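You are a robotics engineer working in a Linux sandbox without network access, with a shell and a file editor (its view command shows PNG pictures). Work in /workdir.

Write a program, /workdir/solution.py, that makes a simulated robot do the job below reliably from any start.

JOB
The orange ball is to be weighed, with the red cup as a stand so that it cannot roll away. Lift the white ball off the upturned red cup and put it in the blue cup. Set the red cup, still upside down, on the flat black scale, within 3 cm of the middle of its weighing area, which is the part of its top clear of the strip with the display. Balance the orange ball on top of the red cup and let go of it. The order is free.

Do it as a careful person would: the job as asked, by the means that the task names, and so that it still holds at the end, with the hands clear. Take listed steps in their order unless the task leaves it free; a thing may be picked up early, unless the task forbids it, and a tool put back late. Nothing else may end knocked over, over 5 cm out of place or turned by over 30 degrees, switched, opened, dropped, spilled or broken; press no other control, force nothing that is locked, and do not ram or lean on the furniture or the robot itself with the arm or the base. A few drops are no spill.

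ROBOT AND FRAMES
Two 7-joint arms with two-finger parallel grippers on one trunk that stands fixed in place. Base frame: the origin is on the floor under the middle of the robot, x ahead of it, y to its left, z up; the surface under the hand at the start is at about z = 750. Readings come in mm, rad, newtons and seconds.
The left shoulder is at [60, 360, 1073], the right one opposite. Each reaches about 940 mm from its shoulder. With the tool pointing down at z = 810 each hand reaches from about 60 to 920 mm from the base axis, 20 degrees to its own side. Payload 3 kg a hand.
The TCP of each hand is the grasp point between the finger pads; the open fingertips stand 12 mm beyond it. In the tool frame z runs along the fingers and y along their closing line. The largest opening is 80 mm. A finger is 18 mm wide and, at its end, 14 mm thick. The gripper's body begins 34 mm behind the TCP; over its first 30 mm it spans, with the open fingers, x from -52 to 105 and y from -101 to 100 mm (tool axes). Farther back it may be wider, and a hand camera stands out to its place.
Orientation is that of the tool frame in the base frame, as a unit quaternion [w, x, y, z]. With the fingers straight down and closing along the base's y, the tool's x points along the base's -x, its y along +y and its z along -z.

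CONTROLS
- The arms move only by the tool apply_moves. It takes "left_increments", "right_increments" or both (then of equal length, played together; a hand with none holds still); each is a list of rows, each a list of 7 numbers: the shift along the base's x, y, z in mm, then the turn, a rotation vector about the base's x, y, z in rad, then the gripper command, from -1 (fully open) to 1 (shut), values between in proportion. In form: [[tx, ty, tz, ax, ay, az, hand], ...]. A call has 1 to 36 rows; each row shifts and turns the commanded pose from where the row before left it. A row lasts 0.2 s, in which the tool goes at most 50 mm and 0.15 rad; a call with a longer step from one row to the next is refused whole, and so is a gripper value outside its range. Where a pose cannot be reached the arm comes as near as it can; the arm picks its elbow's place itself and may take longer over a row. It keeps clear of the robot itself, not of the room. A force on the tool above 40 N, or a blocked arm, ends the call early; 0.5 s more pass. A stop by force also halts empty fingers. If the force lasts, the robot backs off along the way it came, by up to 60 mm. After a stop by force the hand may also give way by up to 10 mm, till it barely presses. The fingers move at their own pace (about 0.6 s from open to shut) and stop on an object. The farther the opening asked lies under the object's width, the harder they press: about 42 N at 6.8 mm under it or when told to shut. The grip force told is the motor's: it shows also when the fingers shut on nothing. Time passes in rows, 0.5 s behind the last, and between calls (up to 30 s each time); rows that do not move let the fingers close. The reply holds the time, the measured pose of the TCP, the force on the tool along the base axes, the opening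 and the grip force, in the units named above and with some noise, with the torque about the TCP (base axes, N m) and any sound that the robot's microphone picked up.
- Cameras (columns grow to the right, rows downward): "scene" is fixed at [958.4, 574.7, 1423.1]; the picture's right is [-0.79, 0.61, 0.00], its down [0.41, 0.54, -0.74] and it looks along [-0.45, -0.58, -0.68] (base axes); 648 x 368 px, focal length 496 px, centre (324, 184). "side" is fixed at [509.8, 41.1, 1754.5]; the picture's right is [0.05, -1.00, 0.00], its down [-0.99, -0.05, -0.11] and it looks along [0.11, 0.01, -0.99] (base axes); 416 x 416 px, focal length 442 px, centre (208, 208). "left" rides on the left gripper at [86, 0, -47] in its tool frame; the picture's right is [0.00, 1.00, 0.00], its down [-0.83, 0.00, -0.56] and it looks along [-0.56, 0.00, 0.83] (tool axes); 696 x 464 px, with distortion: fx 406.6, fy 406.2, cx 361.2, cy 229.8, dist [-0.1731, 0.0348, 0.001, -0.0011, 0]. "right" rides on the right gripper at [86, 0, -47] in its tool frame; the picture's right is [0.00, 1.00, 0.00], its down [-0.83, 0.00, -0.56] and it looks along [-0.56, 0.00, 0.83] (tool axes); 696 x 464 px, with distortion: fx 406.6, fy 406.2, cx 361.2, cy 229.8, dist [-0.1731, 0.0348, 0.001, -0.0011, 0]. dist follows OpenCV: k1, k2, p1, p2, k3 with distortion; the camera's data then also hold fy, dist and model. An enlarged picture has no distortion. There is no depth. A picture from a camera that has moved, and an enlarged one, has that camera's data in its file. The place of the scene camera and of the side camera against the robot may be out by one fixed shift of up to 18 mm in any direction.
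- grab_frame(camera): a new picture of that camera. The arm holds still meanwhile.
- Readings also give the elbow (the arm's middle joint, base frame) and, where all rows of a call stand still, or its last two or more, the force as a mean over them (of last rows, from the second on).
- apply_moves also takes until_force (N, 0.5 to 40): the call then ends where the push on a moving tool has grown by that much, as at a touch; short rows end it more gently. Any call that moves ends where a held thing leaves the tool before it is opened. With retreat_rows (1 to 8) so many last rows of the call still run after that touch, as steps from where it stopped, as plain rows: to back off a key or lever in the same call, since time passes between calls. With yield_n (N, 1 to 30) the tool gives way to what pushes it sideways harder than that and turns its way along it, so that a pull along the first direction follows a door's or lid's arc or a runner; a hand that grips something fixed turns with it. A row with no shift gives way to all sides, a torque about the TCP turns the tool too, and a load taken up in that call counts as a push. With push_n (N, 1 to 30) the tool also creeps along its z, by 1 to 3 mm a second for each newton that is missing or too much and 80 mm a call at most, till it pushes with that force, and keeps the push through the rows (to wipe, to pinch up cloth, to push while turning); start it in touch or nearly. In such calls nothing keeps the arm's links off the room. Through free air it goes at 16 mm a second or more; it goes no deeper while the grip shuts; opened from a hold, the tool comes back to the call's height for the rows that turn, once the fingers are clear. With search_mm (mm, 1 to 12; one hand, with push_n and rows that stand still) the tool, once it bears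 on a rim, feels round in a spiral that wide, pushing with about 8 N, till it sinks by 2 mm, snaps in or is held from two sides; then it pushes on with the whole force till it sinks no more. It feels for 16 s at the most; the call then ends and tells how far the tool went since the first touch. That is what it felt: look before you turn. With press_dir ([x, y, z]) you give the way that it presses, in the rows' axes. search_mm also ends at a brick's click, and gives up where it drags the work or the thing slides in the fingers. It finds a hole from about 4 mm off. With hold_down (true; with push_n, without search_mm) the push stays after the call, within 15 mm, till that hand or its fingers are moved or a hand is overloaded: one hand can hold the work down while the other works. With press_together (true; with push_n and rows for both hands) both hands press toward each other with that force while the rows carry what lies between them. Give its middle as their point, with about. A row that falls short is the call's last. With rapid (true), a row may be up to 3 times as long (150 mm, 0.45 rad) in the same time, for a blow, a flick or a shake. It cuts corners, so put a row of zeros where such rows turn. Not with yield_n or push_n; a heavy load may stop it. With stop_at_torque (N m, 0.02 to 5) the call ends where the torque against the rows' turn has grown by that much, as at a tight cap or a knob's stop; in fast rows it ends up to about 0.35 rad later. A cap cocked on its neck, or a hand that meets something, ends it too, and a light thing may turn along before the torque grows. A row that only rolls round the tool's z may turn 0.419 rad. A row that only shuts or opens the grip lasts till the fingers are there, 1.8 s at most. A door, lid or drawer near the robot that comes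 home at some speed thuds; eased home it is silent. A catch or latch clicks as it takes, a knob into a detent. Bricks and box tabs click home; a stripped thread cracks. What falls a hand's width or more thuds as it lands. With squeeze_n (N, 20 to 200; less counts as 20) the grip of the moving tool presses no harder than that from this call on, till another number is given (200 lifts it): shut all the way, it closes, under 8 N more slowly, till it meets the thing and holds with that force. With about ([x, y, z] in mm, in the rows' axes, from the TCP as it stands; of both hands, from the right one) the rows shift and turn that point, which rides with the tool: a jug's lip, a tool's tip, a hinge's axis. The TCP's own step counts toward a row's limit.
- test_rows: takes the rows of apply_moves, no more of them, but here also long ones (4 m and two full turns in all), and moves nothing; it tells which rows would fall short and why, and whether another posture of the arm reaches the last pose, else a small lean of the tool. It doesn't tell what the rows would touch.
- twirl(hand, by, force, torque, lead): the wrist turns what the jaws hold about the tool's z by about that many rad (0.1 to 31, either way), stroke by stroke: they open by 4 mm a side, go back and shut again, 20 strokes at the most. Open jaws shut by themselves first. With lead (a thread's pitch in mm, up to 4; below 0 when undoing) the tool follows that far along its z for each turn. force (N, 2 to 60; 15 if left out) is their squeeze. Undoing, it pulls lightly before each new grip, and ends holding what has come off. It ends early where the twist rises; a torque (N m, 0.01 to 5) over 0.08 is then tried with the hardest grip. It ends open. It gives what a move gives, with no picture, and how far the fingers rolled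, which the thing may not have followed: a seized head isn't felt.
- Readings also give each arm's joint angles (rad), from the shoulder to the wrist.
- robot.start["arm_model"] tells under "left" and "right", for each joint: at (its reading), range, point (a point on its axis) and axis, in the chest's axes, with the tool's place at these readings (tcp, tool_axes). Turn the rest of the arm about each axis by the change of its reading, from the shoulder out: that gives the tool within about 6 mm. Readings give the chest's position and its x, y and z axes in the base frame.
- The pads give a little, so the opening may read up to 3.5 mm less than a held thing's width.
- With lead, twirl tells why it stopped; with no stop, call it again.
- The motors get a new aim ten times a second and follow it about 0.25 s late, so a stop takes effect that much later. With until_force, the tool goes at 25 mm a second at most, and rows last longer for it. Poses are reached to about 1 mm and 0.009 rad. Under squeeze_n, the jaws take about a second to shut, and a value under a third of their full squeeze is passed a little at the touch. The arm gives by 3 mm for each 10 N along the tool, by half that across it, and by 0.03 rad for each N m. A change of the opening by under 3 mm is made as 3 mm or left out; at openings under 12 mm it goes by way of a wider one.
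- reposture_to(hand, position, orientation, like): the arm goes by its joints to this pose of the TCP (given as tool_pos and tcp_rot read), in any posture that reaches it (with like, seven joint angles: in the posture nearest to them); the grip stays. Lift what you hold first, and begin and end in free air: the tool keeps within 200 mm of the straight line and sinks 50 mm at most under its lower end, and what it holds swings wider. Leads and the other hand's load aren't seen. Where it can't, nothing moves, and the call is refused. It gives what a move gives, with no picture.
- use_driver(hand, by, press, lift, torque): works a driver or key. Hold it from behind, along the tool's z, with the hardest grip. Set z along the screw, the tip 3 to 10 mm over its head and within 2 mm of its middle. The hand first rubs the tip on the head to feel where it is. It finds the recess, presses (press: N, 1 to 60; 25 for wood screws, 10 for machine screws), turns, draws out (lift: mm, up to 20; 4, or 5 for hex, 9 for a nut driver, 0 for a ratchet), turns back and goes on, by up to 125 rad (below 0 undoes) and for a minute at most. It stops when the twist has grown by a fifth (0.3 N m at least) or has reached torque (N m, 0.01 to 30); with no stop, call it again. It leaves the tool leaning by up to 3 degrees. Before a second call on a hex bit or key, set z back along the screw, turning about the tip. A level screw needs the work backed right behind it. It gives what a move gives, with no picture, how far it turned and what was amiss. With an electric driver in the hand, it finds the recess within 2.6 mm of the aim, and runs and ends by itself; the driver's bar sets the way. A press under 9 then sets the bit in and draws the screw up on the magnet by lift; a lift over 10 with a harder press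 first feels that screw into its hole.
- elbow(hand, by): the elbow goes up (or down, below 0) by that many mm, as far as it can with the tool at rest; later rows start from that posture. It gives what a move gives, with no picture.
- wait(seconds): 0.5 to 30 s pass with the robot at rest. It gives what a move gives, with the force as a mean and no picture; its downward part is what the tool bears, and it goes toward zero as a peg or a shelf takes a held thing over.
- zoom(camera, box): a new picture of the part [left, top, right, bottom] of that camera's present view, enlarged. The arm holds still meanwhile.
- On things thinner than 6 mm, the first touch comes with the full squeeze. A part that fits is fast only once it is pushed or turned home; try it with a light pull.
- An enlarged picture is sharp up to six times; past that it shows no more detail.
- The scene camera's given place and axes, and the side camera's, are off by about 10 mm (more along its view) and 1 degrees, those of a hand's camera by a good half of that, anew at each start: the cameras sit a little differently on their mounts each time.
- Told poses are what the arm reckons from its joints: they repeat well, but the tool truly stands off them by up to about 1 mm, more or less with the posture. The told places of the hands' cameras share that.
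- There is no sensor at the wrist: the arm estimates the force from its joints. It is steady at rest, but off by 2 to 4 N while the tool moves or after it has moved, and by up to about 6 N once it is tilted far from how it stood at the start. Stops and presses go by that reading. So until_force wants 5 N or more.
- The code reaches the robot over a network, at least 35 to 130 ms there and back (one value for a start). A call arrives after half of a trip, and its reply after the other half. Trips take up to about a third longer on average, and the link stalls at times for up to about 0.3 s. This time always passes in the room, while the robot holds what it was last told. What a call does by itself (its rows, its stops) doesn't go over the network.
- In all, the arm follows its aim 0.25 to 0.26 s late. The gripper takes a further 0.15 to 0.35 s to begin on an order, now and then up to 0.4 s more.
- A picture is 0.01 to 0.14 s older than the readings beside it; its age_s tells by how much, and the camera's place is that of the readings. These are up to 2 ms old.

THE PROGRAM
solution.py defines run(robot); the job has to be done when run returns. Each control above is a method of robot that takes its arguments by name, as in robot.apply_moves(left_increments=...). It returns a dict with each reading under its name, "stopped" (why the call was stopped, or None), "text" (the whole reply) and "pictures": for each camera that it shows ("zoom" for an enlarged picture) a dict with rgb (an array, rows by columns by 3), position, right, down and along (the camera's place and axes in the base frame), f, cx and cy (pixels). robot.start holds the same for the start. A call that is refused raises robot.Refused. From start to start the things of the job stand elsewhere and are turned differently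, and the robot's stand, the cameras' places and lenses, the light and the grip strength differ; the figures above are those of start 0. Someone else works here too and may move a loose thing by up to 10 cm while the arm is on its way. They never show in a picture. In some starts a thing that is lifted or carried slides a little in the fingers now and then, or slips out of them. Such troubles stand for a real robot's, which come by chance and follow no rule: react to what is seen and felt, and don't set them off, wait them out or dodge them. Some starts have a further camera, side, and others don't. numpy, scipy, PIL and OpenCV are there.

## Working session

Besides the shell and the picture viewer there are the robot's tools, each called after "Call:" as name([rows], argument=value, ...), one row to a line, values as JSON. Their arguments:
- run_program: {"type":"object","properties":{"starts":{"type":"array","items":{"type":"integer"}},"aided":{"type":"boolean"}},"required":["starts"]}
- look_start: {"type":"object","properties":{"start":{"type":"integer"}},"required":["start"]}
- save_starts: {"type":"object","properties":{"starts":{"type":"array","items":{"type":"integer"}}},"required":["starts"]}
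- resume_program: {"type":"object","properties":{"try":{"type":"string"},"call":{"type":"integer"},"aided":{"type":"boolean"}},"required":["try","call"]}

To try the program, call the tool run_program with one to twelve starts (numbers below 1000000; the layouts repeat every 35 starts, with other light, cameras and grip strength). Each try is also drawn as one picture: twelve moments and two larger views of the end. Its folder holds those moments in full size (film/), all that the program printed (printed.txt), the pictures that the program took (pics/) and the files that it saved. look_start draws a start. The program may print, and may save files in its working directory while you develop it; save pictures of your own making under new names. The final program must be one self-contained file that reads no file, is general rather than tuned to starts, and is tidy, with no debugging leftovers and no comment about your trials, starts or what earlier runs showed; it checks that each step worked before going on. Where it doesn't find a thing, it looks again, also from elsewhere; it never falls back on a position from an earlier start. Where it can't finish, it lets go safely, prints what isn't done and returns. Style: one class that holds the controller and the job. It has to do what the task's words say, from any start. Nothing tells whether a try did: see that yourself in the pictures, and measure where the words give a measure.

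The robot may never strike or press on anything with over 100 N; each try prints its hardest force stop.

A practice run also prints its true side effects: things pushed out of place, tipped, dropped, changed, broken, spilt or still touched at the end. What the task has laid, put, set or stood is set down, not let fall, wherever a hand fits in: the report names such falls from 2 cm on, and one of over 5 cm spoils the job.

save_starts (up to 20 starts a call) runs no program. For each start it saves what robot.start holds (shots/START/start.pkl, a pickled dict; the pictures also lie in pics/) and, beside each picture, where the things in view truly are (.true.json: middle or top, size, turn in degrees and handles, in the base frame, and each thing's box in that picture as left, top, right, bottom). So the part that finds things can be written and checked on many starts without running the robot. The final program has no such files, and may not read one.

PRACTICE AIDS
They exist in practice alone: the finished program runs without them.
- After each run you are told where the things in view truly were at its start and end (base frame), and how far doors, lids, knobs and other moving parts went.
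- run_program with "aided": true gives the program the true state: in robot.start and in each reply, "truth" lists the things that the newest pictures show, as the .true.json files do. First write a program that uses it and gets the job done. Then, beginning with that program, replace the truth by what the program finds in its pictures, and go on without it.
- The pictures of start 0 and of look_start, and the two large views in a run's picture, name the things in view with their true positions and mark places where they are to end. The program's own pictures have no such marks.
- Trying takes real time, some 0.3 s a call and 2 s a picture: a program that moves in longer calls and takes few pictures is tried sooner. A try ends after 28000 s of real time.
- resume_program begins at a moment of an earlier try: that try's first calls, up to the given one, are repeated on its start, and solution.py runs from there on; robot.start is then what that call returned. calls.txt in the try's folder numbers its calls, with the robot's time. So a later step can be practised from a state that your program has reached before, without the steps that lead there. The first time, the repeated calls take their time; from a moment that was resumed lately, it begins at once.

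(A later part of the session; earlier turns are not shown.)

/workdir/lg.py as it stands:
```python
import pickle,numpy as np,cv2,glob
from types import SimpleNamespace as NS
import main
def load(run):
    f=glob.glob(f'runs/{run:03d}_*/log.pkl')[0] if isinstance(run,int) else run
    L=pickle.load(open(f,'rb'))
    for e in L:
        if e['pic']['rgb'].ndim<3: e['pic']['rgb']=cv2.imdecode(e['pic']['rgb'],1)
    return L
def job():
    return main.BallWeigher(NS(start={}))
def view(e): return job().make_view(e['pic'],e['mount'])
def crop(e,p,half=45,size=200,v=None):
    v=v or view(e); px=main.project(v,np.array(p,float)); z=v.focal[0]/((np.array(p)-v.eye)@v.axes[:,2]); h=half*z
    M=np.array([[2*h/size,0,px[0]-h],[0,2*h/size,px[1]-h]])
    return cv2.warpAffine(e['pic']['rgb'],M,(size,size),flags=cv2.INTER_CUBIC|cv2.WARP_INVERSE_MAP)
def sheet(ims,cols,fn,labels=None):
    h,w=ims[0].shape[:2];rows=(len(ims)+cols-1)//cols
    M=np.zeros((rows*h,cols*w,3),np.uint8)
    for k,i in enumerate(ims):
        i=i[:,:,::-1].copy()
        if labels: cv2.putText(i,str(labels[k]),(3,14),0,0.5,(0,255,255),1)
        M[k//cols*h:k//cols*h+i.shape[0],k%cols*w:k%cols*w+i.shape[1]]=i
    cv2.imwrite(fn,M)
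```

```bash
cd /workdir && awk '$1>160' runs/007_start113/diag.txt | cut -c1-190 | head -50; echo; awk '$1>180' runs/007_start134/diag.txt | cut -c1-220 | head -24;  awk '$1>120 && $1<150' runs/007_start134/diag.txt | cut -c1-220
```

```text
 160.5 put True
 163.9 look#32 r [548,-261,1037] sse[-2.4,0.9,0.0] rce[-0.1,-0.4,0.9] bce[1.0,-0.4,0.6] gc obe[1.5,0.6,-0.5] gb
 163.9 HOLDS red cup True
 166.2 look#33 r [615,-261,937] sse[1.3,-1.5,0.0] rce[-0.2,-0.3,0.7] gc gb
 173.5 look#34 l [607,6,943] bce[3.1,-0.1,-1.1] gc obe[3.4,0.3,-2.0] gb wbe[7,0,-5]
 173.5 PICK right orange ball [668.4,5.3,772.0]
 184.8 look#35 r [668,6,830] obe[-0.0,-0.2,0.4]
 192.4 look#36 r [665,5,833] bce[1.1,-1.7,-0.0] obe[0.7,-1.2,-0.2]
 200.1 look#37 r [666,4,832] obe[0.0,-0.4,0.5]
 207.7 look#38 r [665,5,833] bce[1.0,-1.8,0.3] obe[0.7,-1.4,-0.2]
 207.7 picked False 50.5 0.1
 212.1 look#39 r [615,-262,938] sse[2.0,-0.2,0.0] rce[-0.3,-0.4,1.4] gc gb
 212.1 HOLDS orange ball False
 212.1 look#40 r [615,-262,938] sse[1.7,-0.1,0.0] rce[-0.3,-0.3,1.3] gc gb
 220.2 look#41 l [605,4,942] bce[3.5,0.0,-1.1] gc obe[3.8,0.5,-2.0] gb wbe[9,1,-5]
 220.2 PICK right orange ball [668.8,5.5,772.0]
 230.3 look#42 r [669,5,830] obe[-0.0,-0.5,0.4]
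 238.0 look#43 r [665,5,832] bce[1.0,-1.9,0.1] obe[0.7,-1.4,-0.2]
 245.7 look#44 r [666,5,832] obe[0.2,-0.5,0.3]
 253.2 look#45 r [665,4,833] bce[1.1,-1.9,0.2] obe[0.8,-1.4,-0.2]
 253.2 picked False 50.5 0.0
 257.6 look#46 r [614,-262,937] sse[1.8,0.5,0.0] rce[-0.2,-0.1,1.0] gc gb
 257.6 HOLDS orange ball False
 257.6 look#47 r [614,-262,937] sse[1.6,0.4,0.0] rce[-0.2,-0.1,0.9] gc gb
 265.6 look#48 l [606,4,942] bce[3.0,-0.2,-1.2] gc obe[2.8,0.3,-1.3] gb wbe[8,0,-5]
 265.6 PICK right orange ball [667.8,5.3,772.7]
 275.7 look#49 r [668,5,832] obe[-0.2,-0.3,0.4]
 283.2 look#50 r [664,5,833] bce[0.9,-1.7,0.2] obe[0.7,-1.3,-0.3]
 290.9 look#51 r [666,4,831] obe[0.2,-0.5,0.2]
 295.3 lower right [665.2,4.5,777.2] short 0.3 [1.1, -0.4, 0.6] plan [60,0] [7,15,20]
 295.3 still#52 orange ball True [([665.0, 5.0, 774.0], 0)]
 297.6     held [665,4,778] true offset [-0.5,0.5,3.5] 0 32.7
 299.2     held [665,4,808] true offset [0.2,-0.1,3.0] 0 32.7
 299.2 picked True 32.7 17.5
 299.2 PUT orange ball red cup None
 300.3     held [665,4,815] true offset [-0.1,-0.3,3.2] 0 32.7
 304.3     held [674,-261,882] true offset [-0.4,0.4,3.5] 0 32.7
 304.3 look#53 r [674,-261,882] rce[0.6,-0.3,0.5] gc
 304.3 grip [-0.2,0.0,3.2] -> [-0.2,-0.2,2.6] e[-0.2,-0.6,0.9]
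 306.1     held [675,-261,860] true offset [0.2,-0.1,3.1] 0 32.7
 308.1     held [674,-260,835] true offset [-0.5,0.5,3.3] 0 32.7
 308.1 lower right [674.4,-261.1,835.1] short 0.6 [1.2, -1.1, -0.4] plan [-0,0] [55,73,97]
 308.1 still#54 red cup True [([674.0, -261.0, 790.0], 180), ([675.0, -260.0, 832.0], 0)]
 311.2 put True
 312.4 look#55 r [614,-262,937] sse[1.9,-1.9,0.0] rce[-1.1,-0.2,2.5] gc obe[-1.1,-0.2,0.9] gb
 312.4 HOLDS orange ball True
 319.9 look#56 l [712,25,919] bce[3.1,-0.2,-1.4] gc gb wbe[3.1,-0.2,-1.4]
 319.9 HOLDS white ball True
 326.9 look#57 r [552,-262,1036] sse[-1.1,-0.3,0.0] rce[-0.2,-0.3,0.6] bce[0.6,-0.7,0.9] gc obe[-0.0,0.0,-0.2] gb
 326.9 HOLDS red cup True

 185.0 look#37 r [616,55,831] bce[1.4,-0.4,4.1] obe[0.9,1.5,3.5]
 189.3 lower right [615.9,56.5,780.5] short 0.9 [-1.2, -0.4, 0.7] plan [-60,0] [5,16,19]
 189.3 still#38 orange ball True [([615.0, 55.0, 774.0], 0)]
 191.4     held [615,57,780] true offset [-1.7,-0.2,6.3] 0 32.8
 193.0     held [616,56,810] true offset [-1.3,-0.2,6.3] 0 32.8
 193.0 picked True 32.8 17.9
 193.0 PUT orange ball red cup None
 194.1     held [615,56,816] true offset [-1.5,-0.0,6.5] 0 32.8
 198.0     held [632,-207,884] true offset [-1.1,0.3,11.5] 1 32.2
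 198.0 look#39 r [632,-207,884] rce[-0.7,1.2,3.6] gc
 198.0 grip [-0.3,0.0,2.3] -> [0.2,0.7,7.6] e[-1.3,0.4,3.9]
 199.6     held [632,-208,868] true offset [-1.2,0.5,11.9] 0 32.2
 202.1     held [632,-207,845] true offset [-0.8,0.4,17.4] 2 31.1
 202.1 lower right [631.5,-207.5,843.3] short 2.3 [-1.2, 0.6, 3.1] plan [-0,0] [63,81,102]
 202.1 still#40 red cup True [([632.0, -208.0, 790.0], 180), ([633.0, -207.0, 828.0], 2)]
 205.1 put True
 206.3 look#41 r [572,-207,940] sse[0.5,0.3,0.0] rce[-2.1,1.3,4.3] bce[3.6,1.3,4.2] gc obe[-1.0,0.2,3.1] gb
 206.3 HOLDS orange ball True
 213.4 look#42 l [689,78,923] bce[0.4,0.8,-0.6] gc wbe[0.4,0.8,-0.6]
 213.4 HOLDS white ball True
 219.3 look#43 r [502,-210,1036] sse[2.6,-0.5,0.0] rce[-2.0,0.9,2.4] bce[3.5,1.4,3.2] gc obe[-2.0,-0.2,2.6] gb
 219.3 HOLDS red cup True
 221.6 look#44 r [570,-207,939] sse[3.0,0.4,0.0] rce[-2,1,5] bce[4.3,1.4,5.0] gc obe[-0.7,0.1,3.5] gb
 221.6 HOLDS orange ball True
 121.0 look#27 r [500,-209,1037] sse[2.5,0.3,0.0] rce[3.1,3.8,4.5] bce[6,3,3] gc obe[4.0,3.2,3.9] gb
 121.0 HOLDS red cup False
 122.7 look#28 r [504,-210,1035] sse[2.9,2.3,0.0] rce[2.7,2.7,4.9] bce[5,2,3] gc obe[2.9,1.7,4.9] gb
 128.8 look#29 l [403,44,924] rce[0.1,0.0,-0.5] obe[-0.2,0.1,0.1] gb
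 128.8 PICK right red cup [461.1,41.0,749.5]
 138.6 look#30 r [461,41,835] rce[-1.0,1.0,2.7]
 138.6   MOVED red cup [461,41,750] -> [469,-13,753]
 141.1 look#31 r [409,-13,921] rce[-0.7,-0.3,2.8] obe[-0.0,-2.2,3.4] gb
 143.6 look#32 r [470,-15,838] rce[-0.7,0.7,3.4]
 147.9 lower right [469.3,-13.3,783.4] short 0.7 [-1.6, 1.4, 1.2] plan [-0,0] [21,50,66]
 147.9 still#33 red cup True [([470.0, -14.0, 772.0], 180)]
```

```bash
cd /workdir && grep CAL runs/00[67]*/diag.txt | sed 's/diag.txt://;s/runs.//' | cut -c1-150; grep -n -B8 'CAL right' runs/007_start134/diag.txt | cut -c1-160; python3 -c "
from lg import *
L=load('runs/007_start134/log.pkl'); M=load('runs/007_start113/log.pkl')
ims=[crop(L[i],[598,-30,774],35) for i in range(8,14)]+[crop(M[14],[770,25,780])]
sheet(ims,7,'my/a.png')
sheet([L[39]['pic']['rgb'],L[40]['pic']['rgb']],2,'my/b.png')
a=cv2.imread('my/a.png');b=cv2.imread('my/b.png');cv2.imwrite('my/a.png',np.vstack([a[:,:1392],b]))"
```

```text
006_start1/  55.6 CAL left True 6 [-1.4,-2.8,-5.8] [-0.005,-0.003,-0.004] [614.4,4.9,773.6] -0.004 max 0.35
006_start1/  77.4 CAL right True 6 [-5.0,0.9,-3.0] [-0.001,0.009,0.003] [598.1,-79.5,773.7] -0.006 max 0.62
006_start11/  21.9 CAL left True 6 [1.8,3.0,1.9] [0.003,-0.008,0.005] [687.4,320.2,815.5] 0.002 max 0.29
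006_start11/  43.2 CAL right True 6 [-4.6,-1.5,-3.7] [-0.000,-0.000,0.004] [648.6,-30.5,774.6] -0.005 max 0.53
006_start12/  22.7 CAL left True 6 [-6.4,0.6,-6.9] [0.008,-0.004,-0.006] [736.2,219.9,815.5] 0.008 max 0.91
006_start12/  46.6 CAL right True 6 [3.4,3.9,0.4] [0.002,0.002,0.005] [697.4,-130.1,774.9] -0.004 max 0.24
006_start14/  21.6 CAL left True 6 [-1.1,1.9,1.5] [-0.008,-0.004,0.003] [738.6,319.7,815.6] -0.001 max 0.19
006_start14/  44.0 CAL right True 6 [2.2,-3.0,-1.5] [0.003,-0.002,0.010] [699.2,-30.8,773.6] -0.007 max 0.32
006_start2/  22.7 CAL left True 6 [3.6,-0.2,-3.3] [0.005,-0.001,-0.005] [687.8,268.8,816.1] 0.002 max 0.41
006_start2/  44.8 CAL right True 6 [-4.8,-3.0,2.2] [0.001,-0.004,-0.004] [647.7,-79.7,774.3] -0.001 max 0.29
006_start27/  22.1 CAL left True 6 [2.1,-6.0,-7.2] [0.001,0.014,-0.002] [737.6,320.4,815.2] -0.000 max 0.58
006_start27/  44.1 CAL right True 6 [0.9,1.8,-3.1] [0.006,0.008,-0.002] [697.8,-29.7,773.8] -0.002 max 0.55
007_start103/  22.9 CAL left True 6 [1.3,-3.9,-4.9] [0.003,-0.001,0.001] [687.2,270.3,816.0] 0.004 max 0.30
007_start103/  45.4 CAL right True 6 [7.7,-3.6,-5.3] [-0.007,0.003,-0.009] [648.8,-80.7,773.9] -0.002 max 0.26
007_start109/  21.6 CAL left True 6 [4.8,6.8,11.4] [0.003,0.001,0.007] [686.9,269.6,815.6] 0.002 max 0.28
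007_start109/  43.4 CAL right True 6 [0.1,6.7,-8.6] [0.002,0.005,-0.004] [648.4,-80.0,775.0] -0.004 max 0.18
007_start113/  21.8 CAL left True 6 [-4.1,1.8,5.8] [0.004,0.004,0.007] [689.1,270.2,816.7] -0.004 max 0.59
007_start113/  43.0 CAL right True 6 [0.4,5.3,-5.1] [0.001,-0.000,-0.001] [648.0,-80.6,774.7] -0.005 max 0.45
007_start120/  22.5 CAL left True 6 [-8.8,5.3,8.2] [-0.003,-0.001,0.004] [686.9,270.1,817.4] 0.004 max 0.27
007_start120/  44.9 CAL right True 6 [0.8,-2.5,-5.7] [-0.011,-0.011,0.003] [648.6,-80.4,773.9] -0.005 max 0.54
007_start121/  21.0 CAL left True 6 [-1.5,-2.0,-2.1] [0.010,0.006,-0.006] [687.4,320.8,816.1] 0.009 max 0.51
007_start121/  42.4 CAL right True 6 [-4.5,4.9,5.0] [0.003,0.004,0.000] [648.1,-29.5,775.2] 0.001 max 0.53
007_start125/  21.9 CAL left True 6 [4.9,2.6,-6.5] [-0.004,0.013,-0.002] [687.5,320.0,816.3] 0.007 max 0.47
007_start125/  43.3 CAL right True 6 [-4.2,-0.9,4.5] [-0.010,0.012,0.007] [648.4,-30.9,773.7] -0.002 max 0.23
007_start131/  20.4 CAL left True 6 [-3.1,4.7,8.5] [-0.009,0.003,0.005] [638.1,268.8,816.7] 0.003 max 0.36
007_start131/  41.3 CAL right True 6 [-3.2,-2.5,4.6] [-0.003,-0.009,0.008] [598.5,-80.1,774.8] -0.006 max 0.37
007_start133/  21.1 CAL left True 6 [-2.5,0.7,10.8] [0.006,0.001,0.005] [637.2,269.7,817.0] 0.001 max 0.45
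007_start133/  41.8 CAL right True 6 [-0.6,-1.1,6.9] [0.005,0.003,-0.002] [597.9,-78.8,776.0] -0.007 max 0.81
007_start134/  22.2 CAL left True 6 [4.4,-5.6,9.8] [-0.001,0.008,0.005] [637.8,320.3,815.2] 0.009 max 0.23
007_start134/  43.4 CAL right True 6 [6.6,-5.0,-0.7] [0.004,0.005,0.009] [598.1,-28.9,776.4] 0.002 max 0.73
007_start135/  20.8 CAL left True 6 [3.1,2.0,1.7] [-0.000,0.008,-0.005] [687.4,220.7,815.7] 0.004 max 0.23
007_start135/  41.6 CAL right True 6 [-2.4,4.1,-4.4] [-0.013,0.003,0.002] [649.0,-130.0,774.8] -0.007 max 0.30
8-  22.2 CAL left True 6 [4.4,-5.6,9.8] [-0.001,0.008,0.005] [637.8,320.3,815.2] 0.009 max 0.23
9-  27.5 look#7 r [440,-180,1080] sse[6,-10,0] bce[11,-5,2] gc obe[9,-5,3] gb
10-  30.0 look#8 r [521,-37,980] sse[8,-14,0]!![636,-224,768] bce[10,-6,4] gc obe[5,-7,7] gb
11-  33.0 look#9 r [609,-101,919] rce[13,2,4] bce[9,-3,7] gc obe[9,-2,6] gb
12-  35.8 look#10 r [599,-79,934] bce[7,-8,3] gc obe[6,-7,3] gb
13-  38.8 look#11 r [608,26,916] bce[2,-9,4] gc obe[-0,-8,5] gb
14-  41.5 look#12 r [532,-2,897] gc obe[5,-6,8] gb
15-  43.4 look#13 r [590,-35,880] gc obe[5,-6,6] gb
16:  43.4 CAL right True 6 [6.6,-5.0,-0.7] [0.004,0.005,0.009] [598.1,-28.9,776.4] 0.002 max 0.73
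```

View /workdir/my/a.png

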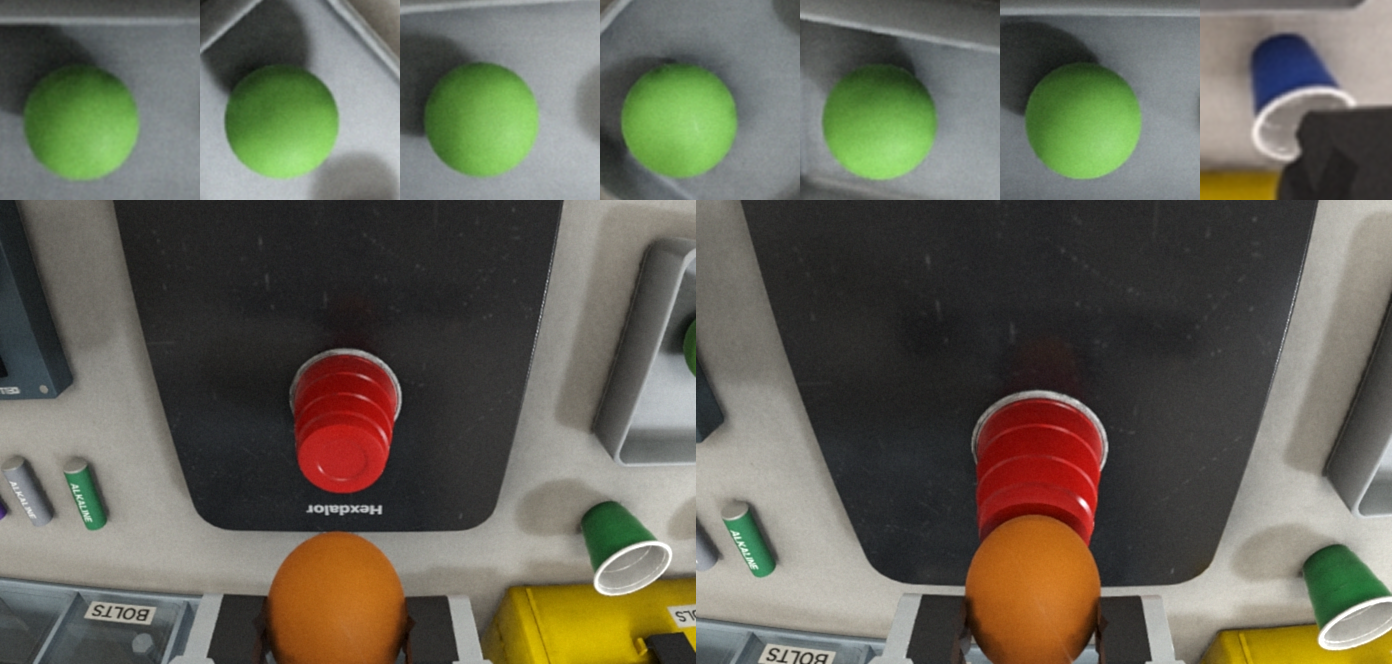

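```bash
cd /workdir && grep -n -E 'picked|PICK' runs/007_start134/diag.txt; awk -F'[ :]+' '{print}' runs/007_start134/calls.txt | cut -c1-110 | sed -n '44,52p;72,80p'
cat > solution.py <<'EOF'
import numpy as np
from scipy.spatial.transform import Rotation
def run(robot):
    h='left'; r=robot.start; last=None
    def show(r,k):
        P=np.array(r[h+'_tool_pos'])
        c=[t for t in r.get('truth',[]) if t['name'] in('table tennis ball','small plastic cup')]
        c.sort(key=lambda t:np.linalg.norm(t['centre']-P))
        t=c[0]; ex=[l[:200] for l in r['text'].split('\n') if not l.startswith(('left_','right_','time_s','chest','left joints','right joints'))]
        return f"{k} t{r['time_s']:.0f} {t['name'][:5]} {np.round(t['centre']-P,0)} tilt {t['tilt']} w {r[h+'_grip_width']} {ex}"
    def go(d,n):
        return robot.apply_moves(left_increments=[[*map(float,np.array(d)/n),0,0,0,1.0]]*n)
    r=go([0,0,5],1); print(show(r,0))
    r=go([-200,-100,0],12); print(show(r,0))
    robot.grab_frame(camera=h)
    for k in range(16):
        r=go([0,-200*(-1)**k,0],12); print(show(r,k))
        if r[h+'_grip_width']<22 or r['stopped']:
            for i in range(3): r=robot.wait(seconds=1); print(show(r,k))
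            break
    robot.grab_frame(camera=h)
EOF
```

```text
21:  57.8 PICK left white ball [635.4,320.7,817.7]
27:  70.2 picked True 32.6 17.7
41:  92.8 PICK left red cup [636.6,320.7,752.2]
47: 104.6 picked True 37.6 18.1
62: 128.8 PICK right red cup [461.1,41.0,749.5]
71: 152.6 picked True 36.5 18.8
83: 174.4 PICK right orange ball [615.4,55.6,773.2]
89: 193.0 picked True 32.8 17.9
44 66.6 s apply_moves
45 66.6 s grab_frame
46 68.7 s apply_moves
47 70.2 s apply_moves
48 74.1 s apply_moves
49 74.1 s grab_frame
50 75.5 s apply_moves
51 77.4 s apply_moves
52 77.5 s grab_frame
72 109.2 s apply_moves
73 111.5 s apply_moves
74 112.7 s apply_moves
75 114.4 s apply_moves
76 115.4 s apply_moves
77 118.8 s apply_moves
78 121.0 s apply_moves
79 121.0 s grab_frame
80 122.7 s apply_moves
```

```bash
cd /workdir && sed -n '64,71p' runs/007_start134/calls.txt
```

```text
64 95.5 s apply_moves
65 96.5 s apply_moves
66 96.6 s grab_frame
67 97.7 s apply_moves
68 100.8 s apply_moves
69 100.8 s grab_frame
70 103.1 s apply_moves
71 104.6 s apply_moves
```

Call:
resume_program(try="007_start134", call=47, aided=true)

```text
start 134: the program ran to its end; ended at 122 s after 20 calls; force stops 0; side effects: ball white is still touched; picture: runs/008_start134/film.png
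truly, at the start (base frame, mm): table tennis ball middle [637.0, 320.0, 816.0], turned -90.0 degrees; small plastic cup middle [743.0, 77.0, 772.0], turned -30.0 degrees; small plastic cup middle [637.0, 320.0, 774.0], turned -90.0 degrees; bench scale pan top [628.0, -210.0, 768.0], turned -90.0 degrees; table tennis ball middle [615.0, 55.0, 774.0], turned -90.0 degrees; upturned red cup top [637.0, 320.0, 796.0], turned -90.0 degrees; yellow link wire middle [631.0, 406.0, 755.0]; white return wire middle [639.0, 427.0, 754.0]; motor shaft middle [689.0, 451.0, 778.0], turned to -0.0 degrees (shut 0.0, open 360.0); three-wire connector middle [699.0, 352.0, 753.0], turned -18.0 degrees; table tennis ball middle [598.0, -30.0, 774.0], turned -90.0 degrees; stepper motor middle [698.0, 455.0, 762.0], turned -70.0 degrees; taped wire joint middle [591.0, 496.0, 755.0], turned -104.0 degrees; taped wire splice middle [718.0, 430.0, 753.0], turned -134.0 degrees; bench scale middle [610.0, -210.0, 759.0], turned -90.0 degrees; green bus wire middle [709.0, 459.0, 758.0]
truly, at the end (base frame, mm): table tennis ball middle [437.0, 221.0, 851.0], turned -90.0 degrees; small plastic cup middle [743.0, 77.0, 772.0], turned -30.0 degrees; small plastic cup middle [637.0, 320.0, 774.0], turned -90.0 degrees; bench scale pan top [628.0, -210.0, 768.0], turned -90.0 degrees; table tennis ball middle [615.0, 55.0, 774.0], turned -90.0 degrees; upturned red cup top [637.0, 320.0, 796.0], turned -90.0 degrees; cleaning cloth middle [350.0, -418.0, 753.0], its own corners [[242.0, -327.0, 756.0], [257.0, -525.0, 754.0], [456.0, -509.0, 753.0], [441.0, -310.0, 753.0]], 100% lying open; yellow link wire middle [631.0, 406.0, 755.0]; ball tray middle [610.0, 10.0, 764.0], turned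 -90.0 degrees; battery tester slider middle [558.0, -441.0, 779.0], slid to -0.0 (shut 0.0, open 12.0); battery tester spring contact middle [558.0, -373.0, 775.0], slid to -0.0 (shut 0.0, open 4.0); white return wire middle [639.0, 427.0, 754.0]; table tennis ball middle [598.0, -30.0, 774.0], turned -90.0 degrees; bench scale tare button middle [524.0, -265.0, 769.0], slid to -0.0 (shut 0.0, open 2.0); battery tester middle [580.0, -410.0, 767.0], turned -90.0 degrees; taped wire joint middle [591.0, 496.0, 755.0], turned -104.0 degrees
truly, parts that move: motor shaft turns from 0 (shut) to 360 (open) degrees: -0 at the start, -0 to -0 on the way, -0 at the end; battery tester slider slides from 0 (shut) to 12 (open) mm: -0 at the start, -0 to -0 on the way, -0 at the end; battery tester spring contact slides from 0 (shut) to 4 (open) mm: -0 at the start, -0 to -0 on the way, -0 at the end; bench scale tare button slides from 0 (shut) to 2 (open) mm: -0 at the start, -0 to -0 on the way, -0 at the end; tool box clasp turns from 0 (shut) to 80 (open) degrees: 0 at the start, 0 to 0 on the way, 0 at the end; tool box handle turns from 0 (shut) to 90 (open) degrees: -0 at the start, -0 to -0 on the way, -0 at the end; second left parts cabinet drawer slides from 0 (shut) to 125 (open) mm: 0 at the start, 0 to 0 on the way, 0 at the end; tool box lid turns from 0 (shut) to 100 (open) degrees: -0 at the start, -0 to -0 on the way, -0 at the end
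0 t71 table [ 0.  0. -3.] tilt 1 w 32.6 []
0 t74 table [ 1. -0. -3.] tilt 1 w 32.6 []
0 t77 table [ 1.  0. -3.] tilt 1 w 32.6 []
1 t80 table [ 1.  0. -3.] tilt 1 w 32.6 []
2 t83 table [ 0.  0. -4.] tilt 1 w 32.6 []
3 t86 table [ 1.  0. -3.] tilt 1 w 32.6 []
4 t89 table [ 0.  1. -3.] tilt 1 w 32.6 []
5 t92 table [ 0. -0. -3.] tilt 1 w 32.6 []
6 t95 table [ 0.  1. -3.] tilt 1 w 32.6 []
7 t98 table [ 1.  0. -4.] tilt 1 w 32.6 []
8 t101 table [ 1. -0. -3.] tilt 1 w 32.6 []
9 t104 table [ 0. -0. -4.] tilt 1 w 32.6 []
10 t107 table [ 0.  0. -3.] tilt 1 w 32.6 []
11 t110 table [ 0. -0. -3.] tilt 1 w 32.6 []
12 t113 table [ 1. -0. -3.] tilt 1 w 32.6 []
13 t116 table [ 0.  1. -3.] tilt 1 w 32.6 []
14 t119 table [ 1.  0. -4.] tilt 1 w 32.6 []
15 t122 table [ 0.  1. -3.] tilt 1 w 32.6 []
```

```bash
cd /workdir && grep -E ' (19[0-9]|20[0-2])\.' runs/007_start134/calls.txt; sed -i "s/h='left'/h='right'/; s/left_increments/right_increments/; s/go(\[0,0,5\],1)/go([0,0,20],2)/; s/go(\[-200,-100,0\],12)/go([-170,0,0],10)/; s/range(16)/range(8)/" solution.py
```

```text
122 191.4 s apply_moves
123 193.0 s apply_moves
124 194.1 s apply_moves
125 198.0 s apply_moves
126 198.1 s grab_frame
127 199.6 s apply_moves
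128 202.1 s apply_moves
129 202.1 s grab_frame
```

Call:
resume_program(try="007_start134", call=123, aided=true)

```text
start 134: the program ran to its end; ended at 220 s after 12 calls; force stops 0; side effects: ball orange is still touched; picture: runs/009_start134/film.png
truly, at the start (base frame, mm): table tennis ball middle [637.0, 320.0, 816.0], turned -90.0 degrees; small plastic cup middle [743.0, 77.0, 772.0], turned -30.0 degrees; small plastic cup middle [637.0, 320.0, 774.0], turned -90.0 degrees; bench scale pan top [628.0, -210.0, 768.0], turned -90.0 degrees; table tennis ball middle [615.0, 55.0, 774.0], turned -90.0 degrees; upturned red cup top [637.0, 320.0, 796.0], turned -90.0 degrees; yellow link wire middle [631.0, 406.0, 755.0]; white return wire middle [639.0, 427.0, 754.0]; motor shaft middle [689.0, 451.0, 778.0], turned to -0.0 degrees (shut 0.0, open 360.0); three-wire connector middle [699.0, 352.0, 753.0], turned -18.0 degrees; table tennis ball middle [598.0, -30.0, 774.0], turned -90.0 degrees; stepper motor middle [698.0, 455.0, 762.0], turned -70.0 degrees; taped wire joint middle [591.0, 496.0, 755.0], turned -104.0 degrees; taped wire splice middle [718.0, 430.0, 753.0], turned -134.0 degrees; bench scale middle [610.0, -210.0, 759.0], turned -90.0 degrees; green bus wire middle [709.0, 459.0, 758.0]
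truly, at the end (base frame, mm): table tennis ball middle [743.0, 77.0, 772.0], turned -92.0 degrees; small plastic cup middle [743.0, 77.0, 772.0], turned -30.0 degrees; small plastic cup middle [632.0, -207.0, 790.0], turned -90.0 degrees; bench scale pan top [628.0, -210.0, 768.0], turned -90.0 degrees; table tennis ball middle [445.0, 55.0, 814.0], turned -90.0 degrees; upturned red cup top [632.0, -207.0, 812.0], turned -90.0 degrees; table tennis ball middle [598.0, -30.0, 774.0], turned -90.0 degrees; ball tray middle [610.0, 10.0, 764.0], turned -90.0 degrees; small plastic cup middle [730.0, -40.0, 772.0], turned -90.0 degrees; bench scale middle [610.0, -210.0, 759.0], turned -90.0 degrees; bench scale tare button middle [524.0, -265.0, 769.0], slid to -0.0 (shut 0.0, open 2.0); tool box clasp middle [791.0, 9.0, 825.0], turned to 0.0 degrees (shut 0.0, open 80.0); barrel power plug middle [570.0, 547.0, 761.0], turned -124.0 degrees; barrel power jack middle [596.0, 529.0, 760.0], turned -124.0 degrees; yellow link wire middle [631.0, 406.0, 755.0]; white return wire middle [639.0, 427.0, 754.0]
truly, parts that move: motor shaft turns from 0 (shut) to 360 (open) degrees: -0 at the start, -0 to -0 on the way, -0 at the end; tool box clasp turns from 0 (shut) to 80 (open) degrees: 0 at the start, 0 to 0 on the way, 0 at the end; tool box handle turns from 0 (shut) to 90 (open) degrees: -0 at the start, -0 to -0 on the way, -0 at the end; tool box lid turns from 0 (shut) to 100 (open) degrees: -0 at the start, -0 to -0 on the way, -0 at the end; battery tester slider slides from 0 (shut) to 12 (open) mm: -0 at the start, -0 to -0 on the way, -0 at the end; battery tester spring contact slides from 0 (shut) to 4 (open) mm: -0 at the start, -0 to -0 on the way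, -0 at the end; bench scale tare button slides from 0 (shut) to 2 (open) mm: -0 at the start, -0 to -0 on the way, -0 at the end; third left parts cabinet drawer slides from 0 (shut) to 125 (open) mm: 0 at the start, 0 to 0 on the way, 0 at the end
0 t193 table [ 0. -1. -6.] tilt 2 w 32.8 []
0 t196 table [ 0. -1. -7.] tilt 2 w 32.8 []
0 t200 table [ -0.  -0. -12.] tilt 1 w 32.2 []
1 t202 table [ -0.  -0. -12.] tilt 1 w 32.2 []
2 t205 table [ -0.  -1. -12.] tilt 1 w 32.2 []
3 t208 table [ -0.  -1. -12.] tilt 1 w 32.2 []
4 t211 table [  1.  -0. -12.] tilt 1 w 32.2 []
5 t214 table [  0.  -0. -16.] tilt 2 w 31.5 []
6 t217 table [  0.  -1. -16.] tilt 2 w 31.5 []
7 t220 table [  0.  -1. -17.] tilt 1 w 31.5 []
```

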